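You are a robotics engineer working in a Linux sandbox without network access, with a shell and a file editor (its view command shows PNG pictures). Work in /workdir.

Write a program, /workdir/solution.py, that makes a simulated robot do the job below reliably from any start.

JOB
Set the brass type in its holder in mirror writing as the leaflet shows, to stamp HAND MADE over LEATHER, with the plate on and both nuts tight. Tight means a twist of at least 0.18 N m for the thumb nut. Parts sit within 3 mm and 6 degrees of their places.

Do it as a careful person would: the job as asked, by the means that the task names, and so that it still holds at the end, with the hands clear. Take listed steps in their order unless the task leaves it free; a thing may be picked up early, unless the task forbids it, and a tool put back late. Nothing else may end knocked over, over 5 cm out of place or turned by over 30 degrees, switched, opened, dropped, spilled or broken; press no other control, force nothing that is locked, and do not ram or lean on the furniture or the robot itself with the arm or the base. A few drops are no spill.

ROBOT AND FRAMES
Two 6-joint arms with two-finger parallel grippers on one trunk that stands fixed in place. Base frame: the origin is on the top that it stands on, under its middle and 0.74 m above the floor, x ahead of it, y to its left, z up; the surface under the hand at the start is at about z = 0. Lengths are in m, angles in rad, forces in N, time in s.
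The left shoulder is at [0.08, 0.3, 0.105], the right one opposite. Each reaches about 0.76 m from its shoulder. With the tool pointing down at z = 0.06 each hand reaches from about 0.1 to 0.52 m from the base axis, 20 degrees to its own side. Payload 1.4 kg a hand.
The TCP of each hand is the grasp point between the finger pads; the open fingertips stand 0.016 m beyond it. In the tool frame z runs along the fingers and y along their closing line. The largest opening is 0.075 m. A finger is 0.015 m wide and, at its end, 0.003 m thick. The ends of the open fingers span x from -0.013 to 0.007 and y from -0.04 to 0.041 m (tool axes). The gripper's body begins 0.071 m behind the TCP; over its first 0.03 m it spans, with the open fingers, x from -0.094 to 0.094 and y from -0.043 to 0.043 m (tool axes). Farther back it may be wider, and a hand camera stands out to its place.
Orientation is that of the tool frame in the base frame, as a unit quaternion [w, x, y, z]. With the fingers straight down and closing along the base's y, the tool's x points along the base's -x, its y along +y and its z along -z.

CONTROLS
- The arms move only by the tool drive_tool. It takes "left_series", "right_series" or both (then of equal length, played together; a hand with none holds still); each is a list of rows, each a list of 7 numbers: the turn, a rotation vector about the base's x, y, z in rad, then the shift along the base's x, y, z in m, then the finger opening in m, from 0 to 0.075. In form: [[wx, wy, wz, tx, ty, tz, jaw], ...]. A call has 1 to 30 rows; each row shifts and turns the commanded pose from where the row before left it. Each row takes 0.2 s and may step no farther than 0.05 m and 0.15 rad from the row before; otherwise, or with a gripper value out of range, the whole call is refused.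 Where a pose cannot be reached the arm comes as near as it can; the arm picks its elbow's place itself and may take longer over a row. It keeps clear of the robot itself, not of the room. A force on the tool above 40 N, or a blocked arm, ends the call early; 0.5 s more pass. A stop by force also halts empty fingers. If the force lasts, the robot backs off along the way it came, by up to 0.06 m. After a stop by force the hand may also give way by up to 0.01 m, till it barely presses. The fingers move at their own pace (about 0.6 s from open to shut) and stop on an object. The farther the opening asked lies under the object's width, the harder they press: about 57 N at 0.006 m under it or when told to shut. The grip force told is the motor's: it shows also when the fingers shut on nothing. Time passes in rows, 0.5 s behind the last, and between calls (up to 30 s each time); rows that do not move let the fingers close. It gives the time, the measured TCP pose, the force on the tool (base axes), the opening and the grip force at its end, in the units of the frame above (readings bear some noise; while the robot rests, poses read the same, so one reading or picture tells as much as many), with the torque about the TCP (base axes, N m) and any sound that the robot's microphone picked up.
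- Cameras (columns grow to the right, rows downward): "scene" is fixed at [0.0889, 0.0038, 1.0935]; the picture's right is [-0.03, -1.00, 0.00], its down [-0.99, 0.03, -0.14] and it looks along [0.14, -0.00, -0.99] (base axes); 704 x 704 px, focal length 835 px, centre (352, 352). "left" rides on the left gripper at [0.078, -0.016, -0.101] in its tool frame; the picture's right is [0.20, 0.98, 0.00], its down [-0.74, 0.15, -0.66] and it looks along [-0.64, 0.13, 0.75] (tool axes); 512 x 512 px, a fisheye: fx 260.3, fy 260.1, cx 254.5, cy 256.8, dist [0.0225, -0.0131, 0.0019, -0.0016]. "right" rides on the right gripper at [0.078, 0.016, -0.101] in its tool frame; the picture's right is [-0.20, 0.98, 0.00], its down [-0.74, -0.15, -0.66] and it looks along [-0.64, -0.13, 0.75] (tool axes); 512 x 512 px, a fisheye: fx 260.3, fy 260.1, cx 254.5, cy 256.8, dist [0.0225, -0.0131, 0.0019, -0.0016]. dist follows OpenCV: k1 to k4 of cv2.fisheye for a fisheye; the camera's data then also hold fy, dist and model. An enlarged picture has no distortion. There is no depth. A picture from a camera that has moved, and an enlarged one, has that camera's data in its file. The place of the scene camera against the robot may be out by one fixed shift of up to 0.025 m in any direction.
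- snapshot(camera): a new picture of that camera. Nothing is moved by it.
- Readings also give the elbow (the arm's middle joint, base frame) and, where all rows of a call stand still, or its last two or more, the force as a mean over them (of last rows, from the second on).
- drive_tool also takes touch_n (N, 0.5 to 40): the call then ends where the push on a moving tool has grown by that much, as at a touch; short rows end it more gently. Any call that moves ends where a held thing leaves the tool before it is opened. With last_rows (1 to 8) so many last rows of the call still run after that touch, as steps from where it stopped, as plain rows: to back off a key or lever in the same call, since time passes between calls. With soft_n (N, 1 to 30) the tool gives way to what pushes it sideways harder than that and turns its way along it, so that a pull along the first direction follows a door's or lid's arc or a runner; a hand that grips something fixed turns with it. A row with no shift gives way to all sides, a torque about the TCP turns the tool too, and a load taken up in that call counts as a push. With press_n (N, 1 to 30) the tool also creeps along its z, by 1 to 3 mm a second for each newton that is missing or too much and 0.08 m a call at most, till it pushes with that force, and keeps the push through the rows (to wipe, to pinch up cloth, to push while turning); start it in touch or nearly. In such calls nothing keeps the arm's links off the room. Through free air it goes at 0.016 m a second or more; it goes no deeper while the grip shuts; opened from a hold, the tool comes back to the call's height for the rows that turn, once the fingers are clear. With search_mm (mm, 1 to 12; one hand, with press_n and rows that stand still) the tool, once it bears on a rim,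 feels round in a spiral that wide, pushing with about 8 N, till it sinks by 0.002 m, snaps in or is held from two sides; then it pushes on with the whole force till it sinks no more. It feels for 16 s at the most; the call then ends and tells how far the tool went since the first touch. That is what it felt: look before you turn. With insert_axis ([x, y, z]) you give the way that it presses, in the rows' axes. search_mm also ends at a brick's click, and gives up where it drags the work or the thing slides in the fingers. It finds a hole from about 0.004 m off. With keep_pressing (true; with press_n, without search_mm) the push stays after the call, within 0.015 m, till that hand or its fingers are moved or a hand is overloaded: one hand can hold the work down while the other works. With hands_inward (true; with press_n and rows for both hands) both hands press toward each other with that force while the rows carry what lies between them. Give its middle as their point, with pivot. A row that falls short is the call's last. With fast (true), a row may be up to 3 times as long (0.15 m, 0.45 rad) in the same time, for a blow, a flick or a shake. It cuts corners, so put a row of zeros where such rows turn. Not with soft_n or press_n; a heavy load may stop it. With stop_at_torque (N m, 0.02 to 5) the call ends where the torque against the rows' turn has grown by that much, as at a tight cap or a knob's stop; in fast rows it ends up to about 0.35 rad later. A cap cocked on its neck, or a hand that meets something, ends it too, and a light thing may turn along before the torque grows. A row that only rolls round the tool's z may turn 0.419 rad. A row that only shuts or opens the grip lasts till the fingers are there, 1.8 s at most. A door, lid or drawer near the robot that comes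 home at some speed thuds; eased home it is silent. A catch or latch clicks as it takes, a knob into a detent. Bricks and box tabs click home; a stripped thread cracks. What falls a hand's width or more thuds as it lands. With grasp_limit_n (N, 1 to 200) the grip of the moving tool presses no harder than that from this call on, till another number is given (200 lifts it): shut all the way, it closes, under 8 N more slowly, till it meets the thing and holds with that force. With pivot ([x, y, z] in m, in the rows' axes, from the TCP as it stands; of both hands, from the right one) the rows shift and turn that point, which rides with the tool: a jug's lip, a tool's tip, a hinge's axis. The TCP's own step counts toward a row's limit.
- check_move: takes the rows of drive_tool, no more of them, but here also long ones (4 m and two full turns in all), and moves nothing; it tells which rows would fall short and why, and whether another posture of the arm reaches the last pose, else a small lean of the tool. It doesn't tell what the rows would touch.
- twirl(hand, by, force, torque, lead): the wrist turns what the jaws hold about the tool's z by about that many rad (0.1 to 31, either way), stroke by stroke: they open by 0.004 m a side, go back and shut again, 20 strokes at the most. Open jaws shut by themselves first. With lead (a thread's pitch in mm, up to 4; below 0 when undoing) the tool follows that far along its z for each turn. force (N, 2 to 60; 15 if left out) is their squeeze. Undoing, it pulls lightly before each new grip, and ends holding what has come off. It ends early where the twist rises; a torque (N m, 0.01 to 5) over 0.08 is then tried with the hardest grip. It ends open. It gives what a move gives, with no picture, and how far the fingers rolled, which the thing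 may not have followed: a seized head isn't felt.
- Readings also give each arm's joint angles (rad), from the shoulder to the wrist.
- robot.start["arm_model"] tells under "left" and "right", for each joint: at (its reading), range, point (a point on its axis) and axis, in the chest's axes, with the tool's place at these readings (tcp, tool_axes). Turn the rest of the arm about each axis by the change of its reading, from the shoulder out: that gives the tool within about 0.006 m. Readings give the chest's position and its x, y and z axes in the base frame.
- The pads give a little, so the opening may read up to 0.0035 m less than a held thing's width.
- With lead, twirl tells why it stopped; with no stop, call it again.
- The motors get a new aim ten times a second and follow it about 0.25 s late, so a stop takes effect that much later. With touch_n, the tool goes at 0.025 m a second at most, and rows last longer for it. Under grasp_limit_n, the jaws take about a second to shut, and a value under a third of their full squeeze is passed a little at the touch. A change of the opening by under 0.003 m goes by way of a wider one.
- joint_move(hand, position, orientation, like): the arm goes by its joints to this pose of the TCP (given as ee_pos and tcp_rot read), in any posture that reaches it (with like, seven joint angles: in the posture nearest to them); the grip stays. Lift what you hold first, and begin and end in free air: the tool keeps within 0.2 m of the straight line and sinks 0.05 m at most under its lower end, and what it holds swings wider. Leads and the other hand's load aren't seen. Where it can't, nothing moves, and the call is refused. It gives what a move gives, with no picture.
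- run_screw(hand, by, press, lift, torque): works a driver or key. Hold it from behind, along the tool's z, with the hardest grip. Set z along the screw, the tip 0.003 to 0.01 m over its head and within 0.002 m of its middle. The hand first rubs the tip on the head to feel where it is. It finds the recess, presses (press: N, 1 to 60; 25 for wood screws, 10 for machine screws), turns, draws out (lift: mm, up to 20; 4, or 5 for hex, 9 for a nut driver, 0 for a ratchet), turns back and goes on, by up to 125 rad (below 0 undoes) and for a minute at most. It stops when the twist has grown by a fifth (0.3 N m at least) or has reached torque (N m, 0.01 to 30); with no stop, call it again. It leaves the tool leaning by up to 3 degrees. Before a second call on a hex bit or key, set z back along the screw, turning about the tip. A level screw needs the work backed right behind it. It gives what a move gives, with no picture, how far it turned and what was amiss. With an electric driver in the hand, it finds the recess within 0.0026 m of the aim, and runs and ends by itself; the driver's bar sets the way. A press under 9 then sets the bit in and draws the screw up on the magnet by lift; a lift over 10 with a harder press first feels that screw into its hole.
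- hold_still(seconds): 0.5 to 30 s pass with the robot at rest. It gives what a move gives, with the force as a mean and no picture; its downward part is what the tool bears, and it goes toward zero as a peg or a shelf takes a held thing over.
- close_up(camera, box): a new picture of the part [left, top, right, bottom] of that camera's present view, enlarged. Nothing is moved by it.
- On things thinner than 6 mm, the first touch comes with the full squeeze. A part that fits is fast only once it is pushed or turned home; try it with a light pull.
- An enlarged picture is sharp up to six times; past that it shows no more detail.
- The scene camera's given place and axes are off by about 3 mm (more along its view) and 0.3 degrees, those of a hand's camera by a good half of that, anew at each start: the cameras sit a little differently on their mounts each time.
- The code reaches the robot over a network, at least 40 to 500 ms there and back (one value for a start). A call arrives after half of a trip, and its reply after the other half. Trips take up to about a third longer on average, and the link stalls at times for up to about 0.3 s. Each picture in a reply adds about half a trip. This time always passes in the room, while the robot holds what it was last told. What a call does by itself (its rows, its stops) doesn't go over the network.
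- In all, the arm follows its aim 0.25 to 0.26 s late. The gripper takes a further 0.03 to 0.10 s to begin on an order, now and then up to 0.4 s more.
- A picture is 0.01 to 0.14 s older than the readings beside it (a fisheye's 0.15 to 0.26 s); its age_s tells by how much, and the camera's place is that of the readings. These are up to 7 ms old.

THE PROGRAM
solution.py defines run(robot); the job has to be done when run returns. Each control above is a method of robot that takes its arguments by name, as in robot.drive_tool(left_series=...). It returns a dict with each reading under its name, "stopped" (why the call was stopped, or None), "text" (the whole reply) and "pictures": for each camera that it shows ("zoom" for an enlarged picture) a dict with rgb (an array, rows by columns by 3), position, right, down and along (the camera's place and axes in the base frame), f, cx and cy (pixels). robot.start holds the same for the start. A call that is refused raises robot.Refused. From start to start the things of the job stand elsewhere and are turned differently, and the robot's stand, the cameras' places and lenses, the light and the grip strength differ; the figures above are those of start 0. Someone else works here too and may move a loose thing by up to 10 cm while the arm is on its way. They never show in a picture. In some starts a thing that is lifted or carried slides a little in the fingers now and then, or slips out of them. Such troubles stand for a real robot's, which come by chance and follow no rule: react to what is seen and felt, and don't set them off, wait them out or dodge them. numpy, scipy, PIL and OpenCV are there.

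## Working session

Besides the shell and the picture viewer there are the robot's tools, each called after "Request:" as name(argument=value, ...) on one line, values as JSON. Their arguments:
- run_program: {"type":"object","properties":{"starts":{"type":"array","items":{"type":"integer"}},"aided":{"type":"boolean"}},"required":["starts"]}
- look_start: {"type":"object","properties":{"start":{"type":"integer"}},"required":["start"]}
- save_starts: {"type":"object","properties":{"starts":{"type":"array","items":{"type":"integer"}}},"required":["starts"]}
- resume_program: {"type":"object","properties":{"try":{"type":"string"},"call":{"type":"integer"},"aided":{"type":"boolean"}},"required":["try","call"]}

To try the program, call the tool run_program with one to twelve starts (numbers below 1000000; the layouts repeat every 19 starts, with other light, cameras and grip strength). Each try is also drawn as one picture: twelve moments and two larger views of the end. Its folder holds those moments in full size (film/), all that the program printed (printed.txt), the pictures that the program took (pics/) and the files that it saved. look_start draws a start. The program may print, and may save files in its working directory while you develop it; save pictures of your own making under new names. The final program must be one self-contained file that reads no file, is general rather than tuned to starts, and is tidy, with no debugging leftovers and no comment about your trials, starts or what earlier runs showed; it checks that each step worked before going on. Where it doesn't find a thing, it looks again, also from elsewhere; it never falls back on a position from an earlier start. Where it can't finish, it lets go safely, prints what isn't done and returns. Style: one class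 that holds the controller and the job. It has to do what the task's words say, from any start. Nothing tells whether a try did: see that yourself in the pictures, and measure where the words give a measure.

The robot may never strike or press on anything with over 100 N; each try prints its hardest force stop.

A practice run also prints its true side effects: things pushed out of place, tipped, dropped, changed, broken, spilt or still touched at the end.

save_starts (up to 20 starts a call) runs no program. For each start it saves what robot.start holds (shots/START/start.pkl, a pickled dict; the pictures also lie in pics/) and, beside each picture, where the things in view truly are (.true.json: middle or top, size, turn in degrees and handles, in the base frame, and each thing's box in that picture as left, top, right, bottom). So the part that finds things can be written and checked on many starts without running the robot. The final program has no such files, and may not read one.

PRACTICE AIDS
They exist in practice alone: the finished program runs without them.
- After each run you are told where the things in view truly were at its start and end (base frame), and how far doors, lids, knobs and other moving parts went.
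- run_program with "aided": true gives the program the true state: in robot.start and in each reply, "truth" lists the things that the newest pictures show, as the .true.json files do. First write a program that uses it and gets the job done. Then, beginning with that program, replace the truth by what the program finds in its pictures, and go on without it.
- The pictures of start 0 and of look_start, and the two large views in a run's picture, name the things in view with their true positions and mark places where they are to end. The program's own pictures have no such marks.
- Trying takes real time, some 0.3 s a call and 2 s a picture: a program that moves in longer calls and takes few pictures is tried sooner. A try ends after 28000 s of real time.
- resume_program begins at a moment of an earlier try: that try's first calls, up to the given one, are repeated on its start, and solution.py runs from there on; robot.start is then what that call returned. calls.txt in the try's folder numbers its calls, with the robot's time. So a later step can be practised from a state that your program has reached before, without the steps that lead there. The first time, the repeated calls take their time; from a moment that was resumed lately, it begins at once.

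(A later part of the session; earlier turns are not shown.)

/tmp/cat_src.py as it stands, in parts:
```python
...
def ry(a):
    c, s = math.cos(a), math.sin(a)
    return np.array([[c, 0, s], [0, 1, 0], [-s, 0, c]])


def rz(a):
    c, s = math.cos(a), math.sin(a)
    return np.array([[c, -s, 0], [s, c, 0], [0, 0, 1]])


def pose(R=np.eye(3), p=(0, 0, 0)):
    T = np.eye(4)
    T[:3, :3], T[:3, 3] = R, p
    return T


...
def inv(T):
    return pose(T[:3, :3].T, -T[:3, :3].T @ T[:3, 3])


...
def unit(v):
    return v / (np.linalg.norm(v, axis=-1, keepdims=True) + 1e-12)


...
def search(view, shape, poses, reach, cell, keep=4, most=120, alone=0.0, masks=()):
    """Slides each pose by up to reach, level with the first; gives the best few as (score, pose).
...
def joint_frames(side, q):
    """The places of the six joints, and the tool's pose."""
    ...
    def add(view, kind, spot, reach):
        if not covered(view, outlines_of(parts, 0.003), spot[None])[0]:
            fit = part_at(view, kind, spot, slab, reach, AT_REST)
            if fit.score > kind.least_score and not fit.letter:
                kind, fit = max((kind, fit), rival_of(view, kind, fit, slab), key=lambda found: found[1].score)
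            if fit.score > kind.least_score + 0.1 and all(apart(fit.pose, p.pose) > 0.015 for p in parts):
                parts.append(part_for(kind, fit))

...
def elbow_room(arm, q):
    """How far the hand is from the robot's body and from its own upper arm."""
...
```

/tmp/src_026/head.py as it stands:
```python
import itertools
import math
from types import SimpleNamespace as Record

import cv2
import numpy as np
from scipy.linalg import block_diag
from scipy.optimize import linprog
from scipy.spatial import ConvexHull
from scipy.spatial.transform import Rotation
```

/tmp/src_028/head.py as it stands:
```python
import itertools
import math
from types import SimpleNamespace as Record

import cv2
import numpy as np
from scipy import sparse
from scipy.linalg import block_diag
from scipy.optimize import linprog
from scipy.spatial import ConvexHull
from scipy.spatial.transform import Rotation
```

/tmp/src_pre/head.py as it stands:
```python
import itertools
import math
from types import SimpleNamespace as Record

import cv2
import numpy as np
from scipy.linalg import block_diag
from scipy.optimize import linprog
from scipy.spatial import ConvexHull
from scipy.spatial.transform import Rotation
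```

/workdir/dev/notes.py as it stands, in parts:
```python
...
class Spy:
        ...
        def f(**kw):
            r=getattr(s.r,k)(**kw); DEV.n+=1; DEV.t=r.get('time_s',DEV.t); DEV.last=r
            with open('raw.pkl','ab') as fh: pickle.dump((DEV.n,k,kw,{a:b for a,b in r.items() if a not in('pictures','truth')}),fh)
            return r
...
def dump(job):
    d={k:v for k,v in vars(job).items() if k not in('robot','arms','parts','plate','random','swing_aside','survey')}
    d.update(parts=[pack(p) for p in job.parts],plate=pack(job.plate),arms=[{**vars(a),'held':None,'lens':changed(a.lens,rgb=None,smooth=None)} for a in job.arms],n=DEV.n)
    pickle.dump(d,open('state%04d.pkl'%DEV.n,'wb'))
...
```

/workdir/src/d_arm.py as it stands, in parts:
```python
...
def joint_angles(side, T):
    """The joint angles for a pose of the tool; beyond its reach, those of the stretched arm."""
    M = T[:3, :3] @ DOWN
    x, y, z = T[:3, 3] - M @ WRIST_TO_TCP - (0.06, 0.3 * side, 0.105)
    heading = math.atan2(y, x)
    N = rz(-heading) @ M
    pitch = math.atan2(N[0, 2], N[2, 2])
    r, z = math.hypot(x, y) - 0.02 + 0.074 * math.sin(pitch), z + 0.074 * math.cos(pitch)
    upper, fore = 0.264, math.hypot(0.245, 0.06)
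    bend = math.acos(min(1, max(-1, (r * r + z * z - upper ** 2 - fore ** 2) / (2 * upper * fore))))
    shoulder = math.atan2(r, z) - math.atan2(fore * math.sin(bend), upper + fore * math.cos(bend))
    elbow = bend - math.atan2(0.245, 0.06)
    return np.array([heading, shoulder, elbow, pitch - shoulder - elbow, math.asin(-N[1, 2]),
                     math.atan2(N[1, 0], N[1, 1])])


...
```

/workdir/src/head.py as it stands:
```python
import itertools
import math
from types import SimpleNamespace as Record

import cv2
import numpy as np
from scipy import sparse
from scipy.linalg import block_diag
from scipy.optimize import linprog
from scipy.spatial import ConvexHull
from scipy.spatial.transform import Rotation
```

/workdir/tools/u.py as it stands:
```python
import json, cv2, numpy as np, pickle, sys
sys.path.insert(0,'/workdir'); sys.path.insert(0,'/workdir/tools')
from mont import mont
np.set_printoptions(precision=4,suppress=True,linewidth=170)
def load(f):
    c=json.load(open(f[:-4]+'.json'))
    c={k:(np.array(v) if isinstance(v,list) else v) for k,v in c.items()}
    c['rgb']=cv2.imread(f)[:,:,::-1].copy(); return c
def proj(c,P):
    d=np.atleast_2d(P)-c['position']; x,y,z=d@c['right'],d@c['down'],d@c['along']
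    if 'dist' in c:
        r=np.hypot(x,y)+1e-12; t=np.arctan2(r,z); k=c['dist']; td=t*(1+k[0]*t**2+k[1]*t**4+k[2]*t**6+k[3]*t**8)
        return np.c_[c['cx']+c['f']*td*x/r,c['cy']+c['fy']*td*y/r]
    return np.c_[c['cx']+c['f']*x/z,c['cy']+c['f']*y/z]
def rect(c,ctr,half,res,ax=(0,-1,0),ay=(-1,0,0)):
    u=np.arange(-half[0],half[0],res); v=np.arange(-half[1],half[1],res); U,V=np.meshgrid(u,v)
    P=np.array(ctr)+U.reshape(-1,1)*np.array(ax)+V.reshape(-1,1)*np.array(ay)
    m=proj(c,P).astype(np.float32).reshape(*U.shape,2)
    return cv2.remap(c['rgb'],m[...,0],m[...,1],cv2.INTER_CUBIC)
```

View /workdir/runs/028_start47/pics/002_scene.png

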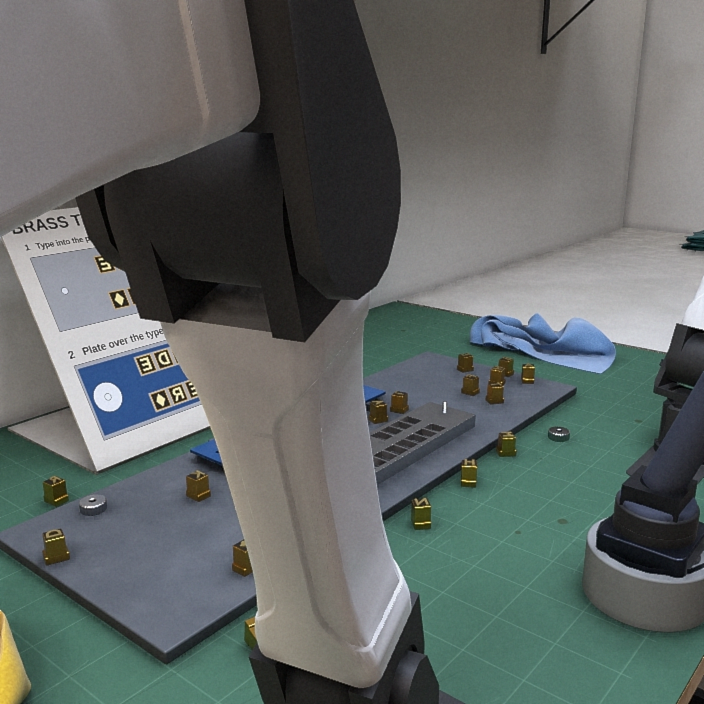

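```bash
cd /workdir; cat tools/lib.py | head -30; cat > /tmp/b1.py <<'E'
exec(open('/workdir/tools/lib.py').read())
import pickle,re,collections
D=[d for s in (0,1,2) for d in pickle.load(open(f'/workdir/runs/031_start{s}/probe.pkl','rb'))]
why=collections.Counter(); X=[]
for side,jaw,path,text in D:
    m=re.search(r'short: row ([\d, ]+) \(row (\d+): ([^;]*); short by ([\d.]+) m and ([\d.]+) rad',text)
    if not m: why[text[:40]]+=1; X+=[(side,jaw,q,0) for q in path[10::2]]; continue
    k=int(m[2])-1; why[m[3][:50]+(' early' if k<11 else '')]+=1
    if 'body' in m[3] and k>=11:
        X+=[(side,jaw,q,0) for q in path[max(10,k-4):k]]+[(side,jaw,path[k],1)]+[(side,jaw,path[j],1) for j in range(k+1,min(k+3,30)) if str(j+1) in m[1].split(', ')]
print(why,len(X),sum(x[3] for x in X))
pickle.dump(X,open('/tmp/body.pkl','wb'))
er=np.array([elbow_room(Record(side=s),q) for s,j,q,y in X]); y=np.array([x[3] for x in X])
for a in np.arange(-.03,.08,.005): m=(er>=a)&(er<a+.005); print('%.3f'%a,m.sum(),'%.2f'%y[m].mean() if m.any() else '')
E
python3 /tmp/b1.py
```

```text
import os; os.environ['OMP_NUM_THREADS']='1'; os.environ['OPENBLAS_NUM_THREADS']='1'
import glob, sys, pickle, json, time
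sys.path.insert(0,'/workdir/tools')
from mont import mont
from u import load
_src=''.join(open(_f).read() for _f in ['/workdir/src/head.py']+sorted(glob.glob('/workdir/src/[a-z]_*.py')))
_f='/tmp/cat_src.py'; open(_f,'w').write(_src); exec(compile(_src,_f,'exec'))
def quatR(q): return Rotation.from_quat([q[1],q[2],q[3],q[0]]).as_matrix()
def draw(view,shape,T,size=400,pad=1.3,im=None,col=(0,255,0)):
    P,_,_=seen_edges(view,shape,T); P=P if len(P) else shape.points; uv=pixels(view,apply(T,P)); ok=in_view(view,uv)
    if ok.any(): uv=uv[ok]
    c=(uv.min(0)+uv.max(0))/2; h=max((uv.max(0)-uv.min(0)).max()/2*pad,10); s=size/(2*h)
    M=np.array([[s,0,size/2-s*c[0]],[0,s,size/2-s*c[1]]]); im=cv2.warpAffine(np.ascontiguousarray(view.rgb[:,:,::-1]),M,(size,size),flags=cv2.INTER_CUBIC)
    im=(255*(im/255.)**0.75).astype(np.uint8)
    for p in uv@M[:,:2].T+M[:,2]: cv2.circle(im,tuple(np.round(p*8).astype(int)),7,(0,0,255),-1,cv2.LINE_AA,3)
    return im
def label(im,t): cv2.putText(im,str(t),(3,im.shape[0]-6),0,.45,(0,255,255),1); return im
def closed(o,z): return at_height(np.r_[o,o[:1]],z)

np.set_printoptions(precision=4,suppress=True,linewidth=170)
def scenes(): return dict(sorted({int(f.split('start')[1].split('/')[0]):f for f in glob.glob('/workdir/runs/00[78]_start*/log.pkl')}.items()))
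MMDEG=np.array([1e3]*3+[180/np.pi]*3); VERB=[0]
def note(*a):
    if VERB[0]: print(*a,flush=True)
def shot(*a): pass
def tool_note(T): return 'pitch %.0f side %.0f head %.0f'%(np.degrees(math.atan2(-T[2,0],-T[2,2])),np.degrees(math.asin(T[2,1])),np.degrees(math.atan2(T[1,0],T[0,0])))
def loadv(f):
    d,Ts=pickle.load(open(f,'rb')); v=Record(**{"glare":True,**d}); v.smooth=cv2.GaussianBlur(v.rgb.astype(np.float32),(0,0),0.7); return v,Ts
def crop(v,p,half,size,items=(),gamma=.55):
    """camera-fixed crop round world point p; half in m"""
Counter({"the arm would meet the robot's body": 939, 'every row is in reach': 336, "the arm would meet the robot's body early": 118}) 9696 2609
-0.030 56 0.59
-0.025 108 0.56
-0.020 189 0.54
-0.015 282 0.59
-0.010 412 0.54
-0.005 511 0.46
0.000 543 0.38
0.005 683 0.37
0.010 800 0.43
0.015 804 0.38
0.020 801 0.31
0.025 737 0.22
0.030 664 0.09
0.035 571 0.09
0.040 523 0.10
0.045 406 0.08
0.050 291 0.09
0.055 213 0.07
0.060 195 0.04
0.065 183 0.00
0.070 158 0.01
0.075 145 0.00
```

```bash
cd /workdir; cat > /tmp/b2.py <<'E'
exec(open('/workdir/tools/lib.py').read())
from scipy.optimize import minimize
X=pickle.load(open('/tmp/body.pkl','rb'))
y=np.array([x[3] for x in X]); side=np.array([x[0] for x in X]); jaw=np.array([x[1] for x in X])
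F=[joint_frames(s,q) for s,_,q,_ in X]; PL=np.array([f[0] for f in F]); TT=np.array([f[1] for f in F]); Q=np.array([x[2] for x in X])
nearpole=np.hypot(TT[:,0,3],TT[:,1,3])<np.hypot(TT[:,0,3]-.06,TT[:,1,3]-.3*side)
def seg(p,a,b):
    d=b-a; t=np.clip(((p-a)*d).sum(-1)/(d*d).sum(-1),0,1); return np.linalg.norm(p-a-t[...,None]*d,axis=-1)
names=['tip','heel','palmA','palmB','cam','camarm','motor1','motor2']
H0=np.array([(0,0.003,0.008,.01),(-.04,.008,-.045,.015),(-.08,.028,-.07,.02),(-.01,.028,-.07,.02),(.08,.008,-.105,.03),(.035,0,-.1,.025),(-.044,0,-.11,.036),(-.044,0,-.165,.036)])
B0=np.array([.04,.10, .036,.0, .035,0,0, .05,.03, .035,.09,-.0, .025,.1,.0, .035,.035])
def dist(x,parts=False):
    H=x[:32].reshape(8,4); B=x[32:]
    P=np.repeat(H[None,:,:3],len(y),0); P[:,:2,1]+=jaw[:,None]/2; P=np.concatenate([P,P*[1,-1,1]],1); r=np.r_[H[:,3],H[:,3]]
    W=np.einsum('nij,nkj->nki',TT[:,:3,:3],P)+TT[:,None,:3,3]
    W=np.concatenate([W,PL[:,3:4],PL[:,4:5],(PL[:,3:4]+PL[:,2:3])/2],1); r=np.r_[r,B[15],B[16],.03]
    base=PL[:,0:1]*[1,1,0]
    out=[seg(W,base,base+[0,0,B[1]])-B[0]]
    sh=PL[:,1:2]; lat=np.c_[-np.sin(Q[:,0]),np.cos(Q[:,0]),0*y][:,None]
    out.append(seg(W,sh-lat*(B[3]+1e-4),sh+lat*(B[3]+1e-4))-B[2])
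    u=unit(PL[:,2:3]-sh); f=np.cross(lat,u)
    d=seg(W,sh+f*B[5],PL[:,2:3]+f*B[6])-B[4]; d[:,-3:]=1; out.append(d)
    z=np.zeros(3)
    out.append(seg(W,z-[0,0,.1],z+[0,0,B[8]])-B[7]); out.append(seg(W,z+[B[11],0,0],z+[B[11],0,B[10]])-B[9]); out.append(seg(W,z+[B[14],0,B[13]],z+[B[14],0,.8])-B[12])
    out=np.array(out)-r
    return out if parts else out.min((0,2))
x0=np.r_[H0.ravel(),B0]
def loss(x,s): return np.logaddexp(0,np.where(y,1,-1)*dist(x)/s).clip(0,6).mean()+((x-x0)**2).sum()*3
x=x0.copy()
for s in (.006,.003):
    x=minimize(lambda v:loss(v*.01,s),x*100,method='L-BFGS-B',options=dict(maxiter=22,eps=1e-3)).x*.01
    d=dist(x); print(s,loss(x,s),((d<0)==y).mean(),flush=True)
for n,h in zip(names,x[:32].reshape(8,4)): print(n,h.round(3))
print(x[32:].round(3))
for a in np.arange(-.02,.04,.004): m=(d>=a)&(d<a+.004); print('%.3f'%a,m.sum(),'%.2f'%y[m].mean() if m.any() else '', (m&nearpole).sum(), '%.2f'%y[m&nearpole].mean() if (m&nearpole).any() else '')
o=dist(x,True).transpose(1,0,2)[y==1]; k=o.reshape(len(o),-1).argmin(1); import collections
print(collections.Counter((['base','shoulder','upper','p1','p2','p3'][a//19],(names*2+['j4','j5','fore'])[a%19]) for a in k).most_common())
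pickle.dump(x,open('/tmp/bodyx.pkl','wb'))
E
time timeout 500 python3 /tmp/b2.py
```

```text
0.006 0.3594671747066888 0.8591171617161716
0.003 0.4320591610733313 0.862726897689769
tip [-0.004  0.013  0.011  0.004]
heel [-0.04   0.006 -0.046  0.012]
palmA [-0.067  0.039 -0.072  0.027]
palmB [-0.006  0.039 -0.072  0.027]
cam [ 0.075  0.014 -0.136  0.015]
camarm [ 0.033 -0.    -0.098  0.016]
motor1 [-0.045  0.002 -0.11   0.038]
motor2 [-0.041  0.007 -0.167  0.04 ]
[ 0.04   0.1    0.038  0.     0.041  0.011  0.026  0.058  0.025  0.037  0.086 -0.002  0.017  0.1   -0.012  0.035  0.035]
-0.020 214 0.97 25 1.00
-0.016 356 0.94 44 0.98
-0.012 465 0.89 64 0.84
-0.008 561 0.74 97 0.75
-0.004 632 0.49 115 0.55
0.000 695 0.32 132 0.42
0.004 698 0.23 142 0.27
0.008 711 0.15 137 0.09
0.012 706 0.11 166 0.08
0.016 595 0.10 130 0.03
0.020 526 0.11 128 0.03
0.024 418 0.09 136 0.04
0.028 310 0.07 120 0.06
0.032 273 0.05 92 0.03
0.036 221 0.02 73 0.01
[(('upper', 'palmB'), 1095), (('upper', 'cam'), 654), (('upper', 'palmA'), 392), (('p1', 'tip'), 127), (('p2', 'palmA'), 62), (('p2', 'palmB'), 44), (('p3', 'palmA'), 43), (('p1', 'palmA'), 34), (('upper', 'motor2'), 34), (('p3', 'fore'), 33), (('upper', 'tip'), 18), (('p3', 'cam'), 16), (('p2', 'tip'), 12), (('upper', 'heel'), 9), (('upper', 'motor1'), 7), (('p3', 'j4'), 6), (('p1', 'palmB'), 6), (('p3', 'palmB'), 4), (('upper', 'camarm'), 3), (('p2', 'cam'), 3), (('p2', 'camarm'), 2), (('p1', 'heel'), 2), (('p2', 'motor2'), 2), (('p3', 'tip'), 1)]
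real	4m59.982s
user	4m42.834s
sys	0m17.089s
```

```bash
cd /workdir; python3 - <<'E'
import json,glob,numpy as np
for s in list(range(19))+list(range(100,120)):
    f=glob.glob(f'shots/{s}/pics/*scene*.true.json')
    if not f: continue
    d=json.load(open(f[0])); d=d if isinstance(d,list) else d.get('things',d)
    out=[]
    for t in d:
        p=np.array(t.get('middle',t.get('top')))
        r=min(np.hypot(p[0]-.06,abs(p[1])-.3),9); r0=np.hypot(*p[:2])
        if r<.115 or r0<.12: out.append((t['name'][:9],p.round(3).tolist(),round(r,3)))
    print(s,s%19,len(d),out)
E
cat tools/p2.py; grep -n "survey\|TROUBLE" runs/028_start52/log.txt | cut -c1-260 | head -60
```

```text
import sys; sys.path.insert(0,'/workdir/tools')
from lib import *
def load_job(s):
    L=pickle.load(open(scenes()[s],'rb')); job=TypeSetter(Record(start=L['start'])); job.take_readings(L['park']); Y=Record(**pickle.load(open(f'/tmp/lay{s}.pkl','rb')))
    job.slab,job.leaflet,job.holder=Y.slab,Y.leaflet,Y.holder; job.plate=Record(kind=PLATE_KIND,pose=Y.plate,letter=None,on_bars=True,askew=False,seen_close=False)
    job.parts=[Record(kind=PIECE_KIND if k=='piece' else NUT_KIND,pose=T,letter=l,askew=False,seen_close=True) for k,T,l in Y.parts]
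    for a in job.arms: a.parked=a.calibrated=True; a.aim=a.q
    if s==3:
        for a in job.arms: a.error[BASE_ERROR]=(-.01,.01,0,0,0,0); a.from_world=shift(.01,-.01)
    job.parts=[p for p in job.parts if not (s==9 and p.kind is PIECE_KIND and not p.letter and abs(p.pose[1,3])>.45)]
    need=list(POCKETS.values())+list('KFB')
    for p in job.parts:
        if p.letter in need: need.remove(p.letter)
    for p in job.parts: p.true=p.letter or ((need or ['K']).pop(0) if p.kind is PIECE_KIND else None)
    return job,need
if __name__=='__main__':
  for s in map(int,sys.argv[1:]):
    job,need=load_job(s); out=[]; t0=time.time(); worst=0
    for n in range(70):
        if not job.undone(): break
        t1=time.time(); w=job.wanted()
        if not w:
            if len(job.filled)<17: out.append('unseen:'+''.join(l for p,l in POCKETS.items() if p not in job.filled)); job.filled=set(POCKETS); continue
            out.append('unseen nut'); break
        plan=job.plan(w)
        if plan is None:
            out.append('NOPLAN'+str([(p.letter or p.kind.name,p.pose[:3,3].round(3).tolist(),round(np.degrees(angle(p.pose[:3,2],UP)))) for p in w]))
            if len(job.filled)<17: job.filled=set(POCKETS); job.parts=[p for p in job.parts if all(p is not x for x in w)]; continue
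            if not job.plate_on: job.plate_on=True; continue
            break
        arm,part=plan.arm,plan.part
        for a in job.arms: a.parked=a is not arm; a.q=job.parking(a)
        arm.held=Record(part=part,pose=inv(plan.grip.pose),width=plan.grip.width,blind=plan.grip.blind,taken_at=part.pose@plan.grip.approach); arm.width=plan.grip.width
        tg=job.open_place_for(arm) if plan.grip.blind else job.target_for(arm,1+(part.kind is PIECE_KIND and part.letter is None)); worst=max(worst,time.time()-t1)
        if tg is None: out.append('NOTARGET'); break
        name=('#' if plan.grip.blind else '!'*(plan.grip.plain is not plan.grip))+(part.letter or {'piece':'?','plate':'P','nut':'o'}[part.kind.name])
        if tg.seat is None:
            part.pose=tg.stage.pose; arm.q=readings_for(arm,shift(z=HOVER)@tg.pose@plan.grip.pose); out.append(f'{name}{arm.name[0]}>{plan.moves}')
            if part.pose[2,2]>.9: part.letter=part.true
        else:
            arm.q=readings_for(arm,shift(z=HOVER)@job.holder@tg.seat@plan.grip.pose); out.append(f'{name}{arm.name[0]}')
            if part.kind is PLATE_KIND: job.plate_on=True
            else:
                job.parts=[p for p in job.parts if p is not part]
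                if part.kind is NUT_KIND: job.nuts_on[tg.place]=True
                else: job.filled.add(tg.place)
        arm.held=None
    print(s,len(out),'%.0fs worst %.0f'%(time.time()-t0,worst),' '.join(out),flush=True)
4:12 5/181/40 survey ['piece'] [('H', [0.113, -0.429, 0.012]), ('E', [0.087, -0.176, 0.012]), ('E', [0.205, 0.106, 0.024]), ('*', [0.096, 0.13, 0.013]), ('piece', [0.148, 0.271, 0.008]), ('A', [0.121, 0.246, 0.012]), ('B', [0.236, -0.438, 0.025]), ('L', [0.313
142:95 284/637/106 TROUBLE a part slipped out of the fingers
144:108 293/697/132 survey ['piece'] [('H', [0.113, -0.429, 0.012]), ('E', [0.087, -0.176, 0.012]), ('nut', [0.202, 0.223, 0.017]), ('E', [0.205, 0.106, 0.024]), ('*', [0.096, 0.13, 0.012]), ('piece', [0.148, 0.271, 0.008]), ('A', [0.121, 0.246, 0.012]), ('B',
314:241 690/1339/185 TROUBLE the fingers did not get round a piece
316:255 702/1443/217 survey ['piece'] [('E', [0.087, -0.176, 0.012]), ('nut', [0.202, 0.223, 0.017]), ('*', [0.096, 0.13, 0.012]), ('piece', [0.148, 0.271, 0.008]), ('A', [0.121, 0.246, 0.012]), ('B', [0.236, -0.438, 0.024]), ('A', [0.404, -0.219, 0.013]), ('F
364:299 910/1702/248 TROUBLE the fingers did not get round a piece
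366:313 922/1809/278 survey ['piece'] [('E', [0.087, -0.176, 0.012]), ('*', [0.096, 0.13, 0.012]), ('piece', [0.148, 0.271, 0.008]), ('A', [0.121, 0.246, 0.012]), ('B', [0.236, -0.438, 0.024]), ('A', [0.404, -0.219, 0.013]), ('F', [0.236, -0.342, 0.025]), ('E'
418:356 1089/2025/299 TROUBLE the fingers did not get round a piece
420:370 1101/2106/329 survey [] [('E', [0.087, -0.176, 0.012]), ('nut', [0.202, 0.223, 0.017]), ('piece', [0.148, 0.271, 0.008]), ('A', [0.121, 0.246, 0.012]), ('B', [0.236, -0.438, 0.024]), ('A', [0.404, -0.219, 0.013]), ('F', [0.236, -0.342, 0.025]), ('E', [
433:381 1167/2180/332 TROUBLE the fingers did not get round a piece
435:395 1180/2258/360 survey [] [('E', [0.087, -0.176, 0.012]), ('nut', [0.201, 0.223, 0.017]), ('piece', [0.148, 0.271, 0.008]), ('A', [0.121, 0.246, 0.012]), ('B', [0.236, -0.438, 0.024]), ('A', [0.404, -0.219, 0.013]), ('F', [0.236, -0.342, 0.025]), ('E', [
517:459 1344/2544/379 TROUBLE a part slipped out of the fingers
519:472 1351/2605/406 survey [] [('nut', [0.202, 0.223, 0.017]), ('piece', [0.148, 0.271, 0.008]), ('A', [0.121, 0.246, 0.012]), ('B', [0.236, -0.438, 0.024]), ('piece', [0.453, -0.349, 0.009]), ('F', [0.236, -0.342, 0.025]), ('piece', [0.402, -0.153, 0.009]),
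645:578 1612/3085/455 TROUBLE no grip on a piece is settled on
647:591 1619/3138/481 survey [] [('nut', [0.201, 0.223, 0.017]), ('piece', [0.148, 0.271, 0.008]), ('A', [0.121, 0.246, 0.012]), ('B', [0.236, -0.438, 0.024]), ('piece', [0.314, -0.362, 0.02]), ('F', [0.236, -0.342, 0.025]), ('K', [0.296, 0.076, 0.024]), ('nut
680:614 1687/3228/485 TROUBLE a part slipped out of the fingers
682:626 1693/3290/514 survey [] [('nut', [0.202, 0.223, 0.017]), ('piece', [0.148, 0.271, 0.008]), ('A', [0.121, 0.246, 0.012]), ('B', [0.236, -0.438, 0.024]), ('piece', [0.256, -0.246, 0.02]), ('F', [0.236, -0.342, 0.025]), ('K', [0.296, 0.076, 0.024]), ('nut
687:628 1729/3322/521 TROUBLE a piece is not where it was
689:641 1739/3392/549 survey ['piece'] [('nut', [0.202, 0.223, 0.017]), ('piece', [0.148, 0.271, 0.008]), ('A', [0.121, 0.246, 0.012]), ('B', [0.236, -0.438, 0.025]), ('piece', [0.256, -0.246, 0.02]), ('F', [0.236, -0.342, 0.025]), ('K', [0.296, 0.076, 0.024])
783:716 2006/3709/597 TROUBLE there is no free way for the hand
784:727 2006/3756/625 survey ['piece'] [('nut', [0.202, 0.223, 0.017]), ('piece', [0.148, 0.271, 0.008]), ('A', [0.121, 0.246, 0.012]), ('B', [0.236, -0.438, 0.025]), ('F', [0.236, -0.342, 0.025]), ('K', [0.296, 0.076, 0.024]), ('nut', [0.335, -0.284, 0.017])]
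840:770 2190/3984/654 TROUBLE there is no free way for the hand
842:783 2202/4044/684 survey ['piece'] [('nut', [0.202, 0.223, 0.017]), ('piece', [0.148, 0.271, 0.008]), ('A', [0.121, 0.246, 0.012]), ('B', [0.236, -0.438, 0.024]), ('F', [0.236, -0.342, 0.025]), ('K', [0.296, 0.076, 0.024]), ('nut', [0.335, -0.284, 0.017])]
864:796 2275/4137/700 TROUBLE there is no free way for the hand
866:809 2295/4200/727 survey [] [('piece', [0.119, -0.296, 0.036]), ('piece', [0.148, 0.271, 0.008]), ('A', [0.121, 0.246, 0.012]), ('B', [0.236, -0.438, 0.024]), ('F', [0.236, -0.342, 0.025]), ('K', [0.296, 0.076, 0.024]), ('nut', [0.202, 0.223, 0.017]), ('nu
875:815 2362/4301/757 TROUBLE no part that is needed is found within reach
877:828 2384/4373/787 survey ['piece'] [('nut', [0.201, 0.223, 0.017]), ('B', [0.236, -0.438, 0.024]), ('F', [0.236, -0.342, 0.025]), ('K', [0.296, 0.076, 0.024]), ('nut', [0.335, -0.284, 0.017])]
932:875 2637/4694/843 TROUBLE there is no free way for the hand
933:886 2637/4738/871 survey ['piece'] [('nut', [0.202, 0.223, 0.017]), ('B', [0.236, -0.438, 0.024]), ('F', [0.236, -0.342, 0.025]), ('K', [0.296, 0.076, 0.024]), ('nut', [0.335, -0.284, 0.017]), ('piece', [0.148, 0.276, 0.008]), ('A', [0.121, 0.249, 0.014])]
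956:909 2772/4855/886 TROUBLE the hand did not get where it was sentTraceback (most recent call last):
  File "<stdin>", line 9, in <module>
IndexError: too many indices for array: array is 0-dimensional, but 1 were indexed
```

```bash
cd /workdir; ls shots/14/pics; head -c 700 shots/14/pics/*scene*.true.json; grep -n "^14\|start 14" truth_all.txt | cut -c1-1500 | head; sed -n 1,40p runs/028_start52/log.txt | cut -c1-900 | grep -n "survey\|calibrated\|sweep"; sed -n '/^68[0-9] \|^6[12][0-9] /p' runs/028_start52/log.txt | cut -c1-200 | head -40
```

```text
000_left.json
000_left.png
000_left.true.json
000_right.json
000_right.png
000_right.true.json
000_scene.json
000_scene.png
000_scene.true.json
{"time_s": 0.0, "things": [{"name": "type holder", "centre": [0.205, -0.095, 0.027], "size": [0.28, 0.066, 0.03], "yaw": -90.0, "tilt": 0, "foot_top_z": [0.012, 0.042], "box": [272, 286, 496, 441]}, {"name": "letter h type", "centre": [0.107, -0.287, 0.008], "size": [0.016, 0.02, 0.025], "yaw": 176.0, "tilt": 90, "foot_top_z": [0.0, 0.016], "box": [544, 343, 562, 368]}, {"name": "letter a type", "centre": [0.381, -0.382, 0.025], "size": [0.016, 0.02, 0.025], "yaw": -62.0, "tilt": 0, "foot_top_z": [0.012, 0.037], "box": [490, 142, 510, 165]}, {"name": "letter n type", "centre": [0.261, -0.079, 0.025], "size": [0.016, 0.02, 0.025], "yaw": -176.0, "tilt": 0, "foot_top_z": [0.012, 0.037], "box":239:=== start 14
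4:12 5/181/40 survey ['piece'] [('H', [0.113, -0.429, 0.012]), ('E', [0.087, -0.176, 0.012]), ('E', [0.205, 0.106, 0.024]), ('*', [0.096, 0.13, 0.013]), ('piece', [0.148, 0.271, 0.008]), ('A', [0.121, 0.246, 0.012]), ('B', [0.236, -0.438, 0.025]), ('L', [0.313, -0.458, 0.025]), ('A', [0.382, -0.396, 0.024]), ('A', [0.404, -0.219, 0.013]), ('F', [0.236, -0.342, 0.025]), ('E', [0.4, -0.345, 0.013]), ('piece', [0.402, -0.153, 0.009]), ('N', [0.262, -0.093, 0.025]), ('R', [0.312, 0.225, 0.025]), ('M', [0.332, 0.134, 0.024]), ('*', [0.339, 0.175, 0.025]), ('nut', [0.202, 0.223, 0.017]), ('K', [0.296, 0.076, 0.024]), ('D', [0.308, 0.262, 0.012]), ('nut', [0.335, -0.284, 0.017])]
35:26 78/313/54 calibrated [1 1 1 1 1 1 1 1 1 1 1 1] [ -3.   3.  16.  58.  55.  44.   4.  -3.  -1.  15. -17.   4.  -4.  -0.  -8.  -1.   1.  -1.  -0.  -4.  -3.]
610 1680/3215/485 width 15.1 of 15.9
612 1682/3219/485 held near 0.76
612 1682/3219/485 held share 0.96 n 242 [ 2.18  0.43  1.86 -0.06  0.84 -0.07] y -0.43
612 1682/3219/485 held letter E E 0.93
612 1682/3219/485 seat (0.038, -0.017) pitch 5 side -1 head -90
612 1682/3219/485 corners [((1, -1), 4.3), ((1, 1), 3.8), ((-1, 1), 1.8), ((-1, -1), 1.8)]
612 1682/3220/485 travel right 26 least 0.020 0
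613 1686/3227/485 slip right joints allow a turn about the tool's z of: [1.745, -2.618] | stopped in row 14 (right hand): the held thing left the tool; the commanded pose is now the measured one [ 0.2
614 1687/3228/485 TROUBLE a part slipped out of the fingers
614 1687/3228/485 travel right 24 least 0.045 0
626 1693/3290/514 survey [] [('nut', [0.202, 0.223, 0.017]), ('piece', [0.148, 0.271, 0.008]), ('A', [0.121, 0.246, 0.012]), ('B', [0.236, -0.438, 0.024]), ('piece', [0.256, -0.246, 0.02]), ('F', [0.2
626 1693/3294/517 take piece left moves 3 cost 5.67 [0.341 0.368 0.009] tool pitch -0 side -0 head -158
626 1693/3294/517 travel left 17 least 0.031 0
628 1729/3322/521 tipped -1.00 0 rest 0.15 2
628 1729/3322/521 relocate None None score 0.15 [ -8.9   1.3 -11.6  58.2 -72.8  82.1] 
628 1729/3322/521 TROUBLE a piece is not where it was
629 1735/3327/521 travel left 17 least 0.072 0
680 1912/3565/577 askew piece []
680 1912/3565/577 sweep [ 0.086 -0.033  0.008] []
680 1912/3565/577 travel left 27 least 0.036 0
682 1920/3572/578 askew piece []
682 1920/3572/578 sweep [ 0.361 -0.058  0.02 ] []
682 1920/3572/578 travel left 35 least 0.030 0
684 1929/3580/578 travel right 25 least 0.084 0
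686 1935/3588/580 askew piece []
686 1935/3588/580 sweep [ 0.335 -0.258  0.02 ] []
686 1935/3592/583 take piece right moves 3 cost 5.87 [ 0.256 -0.246  0.02 ] tool pitch 14 side 0 head 146
686 1935/3592/583 travel right 9 least 0.031 0
688 1943/3599/584 relocate None None score 0.75 [ 1.1  1.2 -2.8 -1.1 -0.5 -0.1] 
688 1943/3599/584 above -1.2 moved [ 0.9 -1.8  0.2]
688 1943/3600/585 take piece right moves 2 cost 3.56 [ 0.257 -0.247  0.02 ] tool pitch 44 side 0 head 146
688 1943/3601/585 travel right 5 least 0.018 0
```

View /workdir/runs/028_start52/pics/002_scene.png

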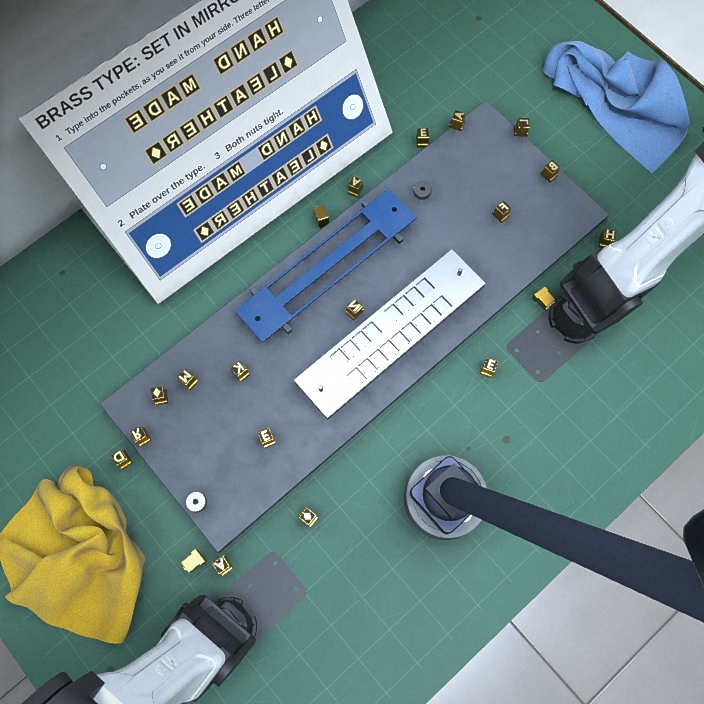

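```bash
cd /workdir; python3 - <<'E'
import json,glob,numpy as np
for s in list(range(19))+list(range(100,120)):
    f=glob.glob(f'shots/{s}/pics/*scene*.true.json')
    if not f: continue
    d=json.load(open(f[0]))['things']
    out=[]
    for t in d:
        p=np.array(t['centre'])
        r=min(np.hypot(p[0]-.06,abs(p[1])-.3),9); r0=np.hypot(*p[:2])
        if r<.125 or r0<.125: out.append((t['name'][7:9],p.round(3).tolist(),t['tilt'],t['yaw'],round(float(min(r,r0)),3)))
    print(s,s%19,len(d),out)
E
grep -c . runs/028_start5[5]/log.txt; grep -h "TROUBLE" runs/028_*/log.txt runs/026_*/log.txt | cut -d' ' -f3- | sort | uniq -c | sort -rn
```

```text
0 0 16 []
1 1 16 []
2 2 16 []
3 3 16 [('a ', [0.138, -0.297, 0.025], 0, 87.0, 0.078), ('n ', [0.08, 0.082, 0.013], 0, -131.0, 0.115), ('d ', [0.115, -0.039, 0.013], 0, -120.0, 0.121)]
4 4 16 [('e ', [0.178, -0.302, 0.013], 0, 13.0, 0.118)]
5 5 16 []
6 6 16 []
7 7 16 []
8 8 16 []
9 9 16 []
10 10 16 []
11 11 16 [('d ', [0.133, 0.201, 0.013], 0, -104.0, 0.123)]
12 12 16 []
13 13 16 []
14 14 16 [('h ', [0.107, -0.287, 0.008], 90, 176.0, 0.049), ('a ', [0.12, 0.259, 0.013], 0, 85.0, 0.073), ('d ', [0.147, 0.284, 0.008], 90, -136.0, 0.088)]
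15 15 16 [('d ', [0.172, 0.279, 0.013], 0, 74.0, 0.114)]
16 16 16 []
17 17 16 []
18 18 16 []
100 5 16 []
101 6 16 []
102 7 16 []
103 8 16 []
104 9 16 []
105 10 16 []
106 11 16 [('d ', [0.133, 0.201, 0.013], 0, -104.0, 0.123)]
107 12 16 []
108 13 16 []
109 14 16 [('h ', [0.107, -0.287, 0.008], 90, 176.0, 0.049), ('a ', [0.12, 0.259, 0.013], 0, 85.0, 0.073), ('d ', [0.147, 0.284, 0.008], 90, -136.0, 0.088)]
110 15 16 [('d ', [0.172, 0.279, 0.013], 0, 74.0, 0.114)]
111 16 16 []
112 17 16 []
113 18 16 []
114 0 16 []
115 1 16 []
116 2 16 []
117 3 16 [('n ', [0.08, 0.082, 0.013], 0, -131.0, 0.115), ('d ', [0.115, -0.039, 0.013], 0, -120.0, 0.121), ('r ', [0.106, 0.058, 0.009], 97, 107.0, 0.121)]
118 4 16 []
119 5 16 []
695
     39 TROUBLE a part slipped out of the fingers
     20 TROUBLE no part that is needed is found within reach
     13 TROUBLE the fingers did not get round a piece
     12 TROUBLE a piece is not where it was
      8 TROUBLE something is in the way where a part was to stand
      6 TROUBLE something lies on a pocket
      5 TROUBLE a nut does not become tight
      4 TROUBLE there is no free way for the hand
      4 TROUBLE the hand did not get where it was sent
      4 TROUBLE a piece does not go into its pocket
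      3 TROUBLE the holder is not where it was
      3 TROUBLE the fingers did not get round a nut
      3 TROUBLE no grip on a piece is settled on
      3 TROUBLE a piece is not home in its pocket
      3 TROUBLE a nut is not where it was
      2 TROUBLE there is no place for a plate as it is held
      1 TROUBLE there is no place for a piece as it is held
      1 TROUBLE the grip missed a piece
      1 TROUBLE no grip on a nut is settled on
      1 TROUBLE a nut is not on its stud
```

```bash
cd /workdir; cat > /tmp/b3.py <<'E'
exec(open('/workdir/tools/lib.py').read())
X=pickle.load(open('/tmp/body.pkl','rb'))
y=np.array([x[3] for x in X]); side=np.array([x[0] for x in X]); jaw=np.array([x[1] for x in X]); Q=np.array([x[2] for x in X])
F=[joint_frames(s,q) for s,_,q,_ in X]; PL=np.array([f[0] for f in F]); TT=np.array([f[1] for f in F])
m=np.hypot(TT[:,0,3],TT[:,1,3])>np.hypot(TT[:,0,3]-.06,TT[:,1,3]-.3*side)+.03
y,side,jaw,Q,PL,TT=[a[m] for a in (y,side,jaw,Q,PL,TT)]; print(len(y),y.mean())
U=np.array([inv(pose(rz(q[0])@ry(q[1]),p[1]))@T for q,p,T in zip(Q,PL,TT)]).astype(np.float32)   # tool in upper-arm frame
# generic: K hand balls vs M capsules/balls in the upper-arm frame, Adam with analytic gradients
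def fit(H,C,iters=500,sym=True):
    th=np.r_[H.ravel(),C.ravel()]; th0=th.copy(); mom=np.zeros_like(th); v=mom.copy(); K,M=len(H),len(C); n=np.arange(len(y))
    for it in range(iters):
        H=th[:4*K].reshape(K,4); C=th[4*K:].reshape(M,5)   # xa,za,xb,zb,r
        S=np.stack([np.ones((len(y),3)),np.ones((len(y),3))*[1,-1,1]],1); S[:,:,1]*=side[:,None]
        P=H[None,None,:,:3]*S[:,:,None,:]; W=np.einsum('nij,nskj->nski',U[:,:3,:3],P)+U[:,None,None,:3,3]; W=W.reshape(len(y),2*K,3)
        a=np.c_[C[:,0],0*C[:,0],C[:,1]]; b=np.c_[C[:,2],0*C[:,0],C[:,3]]; d=b-a
        t=np.clip(np.einsum('nkmi,mi->nkm',W[:,:,None]-a,d)/(d*d).sum(1),0,1); e=W[:,:,None]-a-t[...,None]*d; L=np.linalg.norm(e,axis=-1)
        D=(L-C[:,4]-np.tile(H[:,3],2)[:,None]).reshape(len(y),-1); j=D.argmin(1); k,mm=np.divmod(j,M); D=D[n,j]
        s=.005-.003*it/iters; z=np.where(y,1,-1)*D/s; g=np.where(y,1,-1)/s/(1+np.exp(-z.clip(-30,30)))*(z<6)/len(y)
        u=e[n,k,mm]/L[n,k,mm][:,None]; tt=t[n,k,mm]
        GH=np.zeros((K,4)); GC=np.zeros((M,5))
        np.add.at(GH,k%K,g[:,None]*np.c_[np.einsum('nij,ni->nj',U[:,:3,:3],u)*S[n,k//K],-np.ones(len(y))])
        np.add.at(GC,mm,g[:,None]*np.c_[-u[:,0]*(1-tt),-u[:,2]*(1-tt),-u[:,0]*tt,-u[:,2]*tt,-np.ones(len(y))])
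        G=np.r_[GH.ravel(),GC.ravel()]+4*(th-th0); mom=.9*mom+.1*G; v=.99*v+.01*G*G; th=th-.0006*(1-it/iters+.05)*mom/(np.sqrt(v/(1-.99**(it+1)))+1e-3)
    print('acc',((D<0)==y).mean()); print(np.c_[H,np.bincount(k[y==1]%K,minlength=K)].round(3)); print(np.c_[C,np.bincount(mm[y==1],minlength=M)].round(3))
    print([(round(a,3),round(y[(D>=a)&(D<a+.004)].mean(),2)) for a in np.arange(-.012,.025,.004)]); return D
H=np.array([(0,0.02,0.008,.01),(-.085,.035,-.07,.02),(-.045,.035,-.07,.02),(-.005,.035,-.07,.02),(.08,.01,-.105,.025),(.06,.01,-.135,.02),(-.044,0,-.12,.036),(-.044,0,-.165,.036),(-.04,.03,-.04,.015)])
C=np.array([(0,0,0,.01,.045),(0.005,0.02,0.005,.24,.035),(0,.25,0,.264,.045)])
D=fit(H,C,350)
bad=(y==1)&(D>.012); print(bad.sum()); print(np.c_[Q,side,jaw,D][bad][::6].round(2)[:25])
E
time timeout 500 python3 /tmp/b3.py
```

```text
6653 0.32165940177363594
acc 0.8436795430632797
[[  0.001   0.034  -0.006   0.009 162.   ]
 [ -0.079   0.04   -0.065   0.021 143.   ]
 [ -0.055   0.039  -0.064   0.024 237.   ]
 [ -0.004   0.045  -0.07    0.021 836.   ]
 [  0.064   0.016  -0.185   0.026 688.   ]
 [  0.056   0.006  -0.143   0.02   20.   ]
 [ -0.041   0.     -0.119   0.035   8.   ]
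 [ -0.033  -0.006  -0.169   0.039  20.   ]
 [ -0.038   0.033  -0.039   0.019  26.   ]]
[[   0.005   -0.005    0.007    0.004    0.044 1434.   ]
 [  -0.01     0.029    0.046    0.227    0.051  706.   ]
 [   0.       0.25     0.       0.264    0.045    0.   ]]
[(np.float64(-0.012), np.float64(0.91)), (np.float64(-0.008), np.float64(0.8)), (np.float64(-0.004), np.float64(0.53)), (np.float64(0.0), np.float64(0.3)), (np.float64(0.004), np.float64(0.2)), (np.float64(0.008), np.float64(0.12)), (np.float64(0.012), np.float64(0.1)), (np.float64(0.016), np.float64(0.09)), (np.float64(0.02), np.float64(0.06)), (np.float64(0.024), np.float64(0.07))]
169
[[-1.02 -0.18  0.89 -0.49 -0.04  0.67 -1.    0.03  0.01]
 [ 2.21 -0.08  0.78 -0.29 -0.26  0.88  1.    0.02  0.02]
 [ 1.41 -0.42  0.82 -0.38  0.21  0.91  1.    0.08  0.02]
 [-0.75  0.01  0.74 -0.29 -0.25  0.54 -1.    0.04  0.01]
 [ 1.94 -0.08  0.84 -0.41 -0.42  0.68  1.    0.03  0.02]
 [ 1.42 -0.19  0.73 -0.36 -0.05  0.49 -1.    0.03  0.02]
 [ 2.44  0.01  0.78 -0.33 -0.45  0.65  1.    0.03  0.02]
 [ 1.71 -0.25  0.98 -0.51 -0.62  1.2   1.    0.03  0.03]
 [ 1.    0.01  0.68 -0.27  0.23 -0.47 -1.    0.02  0.01]
 [-1.71 -0.12  0.68 -0.3   0.14 -0.61  1.    0.04  0.03]
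 [-1.5  -0.37  0.97 -0.55  0.11  1.34 -1.    0.08  0.01]
 [ 0.67  0.13  0.75 -0.36  0.36 -0.6   1.    0.03  0.02]
 [ 1.5  -0.05  0.93 -0.55 -0.64  1.28 -1.    0.03  0.04]
 [ 1.4  -0.72  1.17 -0.82 -0.46  1.91  1.    0.02  0.03]
 [ 1.15  0.04  0.76 -0.46  0.16 -0.49 -1.    0.03  0.02]
 [ 1.5  -0.27  1.1  -0.65 -0.75  1.22  1.    0.08  0.03]
 [ 1.63 -0.37  0.83 -0.31  0.3   1.94  1.    0.03  0.02]
 [ 1.15 -0.41  0.87 -0.35 -0.2  -1.66 -1.    0.02  0.01]
 [ 1.52 -0.42  0.98 -0.51  0.33  1.77  1.    0.04  0.02]
 [ 2.03 -0.45  1.05 -0.62 -0.32  1.26  1.    0.03  0.02]
 [ 0.85  0.1   0.67 -0.22  0.27 -0.76  1.    0.02  0.04]
 [ 0.71 -0.52  0.8  -0.28 -0.33 -0.64  1.    0.03  0.02]
 [-1.41  0.09  0.71 -0.25  0.25 -0.58  1.    0.02  0.02]
 [ 1.46 -0.35  0.79 -0.28  0.3   1.82  1.    0.04  0.03]
 [ 1.22 -0.35  0.97 -0.51 -0.39 -1.71 -1.    0.08  0.02]]
real	0m13.111s
user	0m12.467s
sys	0m0.503s
```

```bash
cd /workdir; cat > /tmp/b4.py <<'E'
exec(open('/tmp/b3.py').read().split('# generic')[0])
U4=np.array([inv(pose(rz(q[0])@ry(q[1]),p[1]))@pose(rz(q[0])@ry(q[1]+q[2]+q[3]),p[4]) for q,p in zip(Q,PL)]).astype(np.float32)
def fit(H,fr,C,iters=500):
    th=np.r_[H.ravel(),C.ravel()]; th0=th.copy(); mom=np.zeros_like(th); v=mom.copy(); K,M=len(H),len(C); n=np.arange(len(y))
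    UU=np.stack([U,U4],1)[:,fr]
    S=np.stack([np.ones((len(y),3)),np.ones((len(y),3))*[1,-1,1]],1); S[:,:,1]*=side[:,None]
    for it in range(iters):
        H=th[:4*K].reshape(K,4); C=th[4*K:].reshape(M,5)
        P=H[None,None,:,:3]*S[:,:,None,:]; W=np.einsum('nkij,nskj->nski',UU[:,:,:3,:3],P)+UU[:,None,:,:3,3]; W=W.reshape(len(y),2*K,3)
        a=np.c_[C[:,0],0*C[:,0],C[:,1]]; b=np.c_[C[:,2],0*C[:,0],C[:,3]]; d=b-a
        t=np.clip(np.einsum('nkmi,mi->nkm',W[:,:,None]-a,d)/(d*d).sum(1),0,1); e=W[:,:,None]-a-t[...,None]*d; L=np.linalg.norm(e,axis=-1)
        D=(L-C[:,4]-np.tile(H[:,3],2)[:,None]).reshape(len(y),-1); j=D.argmin(1); k,mm=np.divmod(j,M); D=D[n,j]
        s=.007-.005*it/iters; z=np.where(y,1,-1)*D/s; g=np.where(y,1,-1)/s/(1+np.exp(-z.clip(-30,30)))*(z<6)/len(y)
        u=e[n,k,mm]/L[n,k,mm][:,None]; tt=t[n,k,mm]
        GH=np.zeros((K,4)); GC=np.zeros((M,5))
        np.add.at(GH,k%K,g[:,None]*np.c_[np.einsum('nij,ni->nj',UU[n,k%K,:3,:3],u)*S[n,k//K],-np.ones(len(y))])
        np.add.at(GC,mm,g[:,None]*np.c_[-u[:,0]*(1-tt),-u[:,2]*(1-tt),-u[:,0]*tt,-u[:,2]*tt,-np.ones(len(y))])
        G=np.r_[GH.ravel(),GC.ravel()]+3*(th-th0); mom=.9*mom+.1*G; v=.99*v+.01*G*G; th=th-.0006*(1-it/iters+.05)*mom/(np.sqrt(v/(1-.99**(it+1)))+1e-3)
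    print('acc',((D<0)==y).mean()); print(np.c_[H,np.bincount(k[y==1]%K,minlength=K)].round(3)); print(np.c_[C,np.bincount(mm[y==1],minlength=M)].round(3))
    print([(float(round(a,3)),float(round(y[(D>=a)&(D<a+.004)].mean(),2))) for a in np.arange(-.012,.025,.004)]); return D
H=np.array([(0,0.02,0.008,.01),(-.085,.035,-.07,.02),(-.045,.035,-.07,.02),(-.005,.035,-.07,.02),(.08,.01,-.105,.025),(.06,.01,-.135,.02),(-.044,0,-.12,.036),(-.04,.03,-.04,.015),(-.07,0,0,.04),(-.05,0,.06,.04)])
C=np.array([(0,0,0,.01,.045),(0.005,0.02,0.005,.24,.035)])
D=fit(H,np.array([0]*8+[1]*2),C,600)
bad=(y==1)&(D>.012); print(bad.sum()); print(np.c_[Q,side,jaw,D][bad][::3].round(2)[:15])
for a in np.arange(-.2,.9,.1):
    mm=(Q[:,2]+Q[:,3]>a)&(Q[:,2]+Q[:,3]<a+.1); print('%.1f'%a,mm.sum(),y[mm].mean().round(2))
E
time timeout 500 python3 /tmp/b4.py
```

```text
6653 0.32165940177363594
acc 0.8400721479032016
[[  0.001   0.036  -0.011   0.009 226.   ]
 [ -0.081   0.04   -0.063   0.022 126.   ]
 [ -0.056   0.031  -0.065   0.032 208.   ]
 [ -0.006   0.045  -0.067   0.022 703.   ]
 [  0.039   0.02   -0.221   0.046 618.   ]
 [  0.071  -0.     -0.18    0.016 172.   ]
 [ -0.041   0.002  -0.119   0.036  14.   ]
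 [ -0.041   0.034  -0.039   0.02   60.   ]
 [ -0.057  -0.      0.021   0.016   3.   ]
 [ -0.049  -0.      0.076   0.038  10.   ]]
[[   0.005   -0.006   -0.003    0.008    0.043 1340.   ]
 [  -0.029    0.037    0.048    0.218    0.056  800.   ]]
[(-0.012, 0.94), (-0.008, 0.82), (-0.004, 0.56), (0.0, 0.29), (0.004, 0.15), (0.008, 0.08), (0.012, 0.06), (0.016, 0.07), (0.02, 0.06), (0.024, 0.06)]
98
[[ 2.21 -0.04  0.72 -0.28 -0.26  0.88  1.    0.02  0.02]
 [ 1.5  -0.53  1.04 -0.71 -0.35 -1.19  1.    0.02  0.02]
 [ 1.41 -0.42  0.82 -0.38  0.21  0.91  1.    0.08  0.02]
 [ 1.56 -0.31  0.77 -0.36 -0.08  0.74  1.    0.02  0.02]
 [ 1.39 -0.57  1.01 -0.65 -0.16 -1.15  1.    0.04  0.01]
 [ 1.62 -0.48  0.96 -0.59 -0.15 -0.78  1.    0.08  0.01]
 [-1.52 -0.36  1.1  -0.75  0.63 -1.6   1.    0.04  0.02]
 [ 1.71 -0.25  0.98 -0.51 -0.62  1.2   1.    0.03  0.03]
 [-1.9   0.16  0.75 -0.35  0.32 -0.93 -1.    0.03  0.02]
 [ 0.58 -0.35  1.07 -0.64  0.55 -1.79  1.    0.08  0.02]
 [-1.5  -0.35  0.94 -0.55  0.11  1.34 -1.    0.08  0.02]
 [ 1.38 -0.27  0.83 -0.27  0.4   1.84  1.    0.02  0.02]
 [ 1.5  -0.03  0.9  -0.54 -0.64  1.28 -1.    0.03  0.04]
 [ 2.01 -0.19  0.9  -0.54 -0.23  0.96  1.    0.04  0.02]
 [-1.19 -0.27  0.84 -0.36  0.27  1.63 -1.    0.03  0.02]]
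-0.2 71 0.0
-0.1 171 0.0
0.0 273 0.02
0.1 394 0.04
0.2 588 0.1
0.3 1047 0.19
0.4 1619 0.28
0.5 1625 0.47
0.6 719 0.74
0.7 112 0.89
0.8 6 1.0
real	0m19.450s
user	0m18.914s
sys	0m0.522s
```

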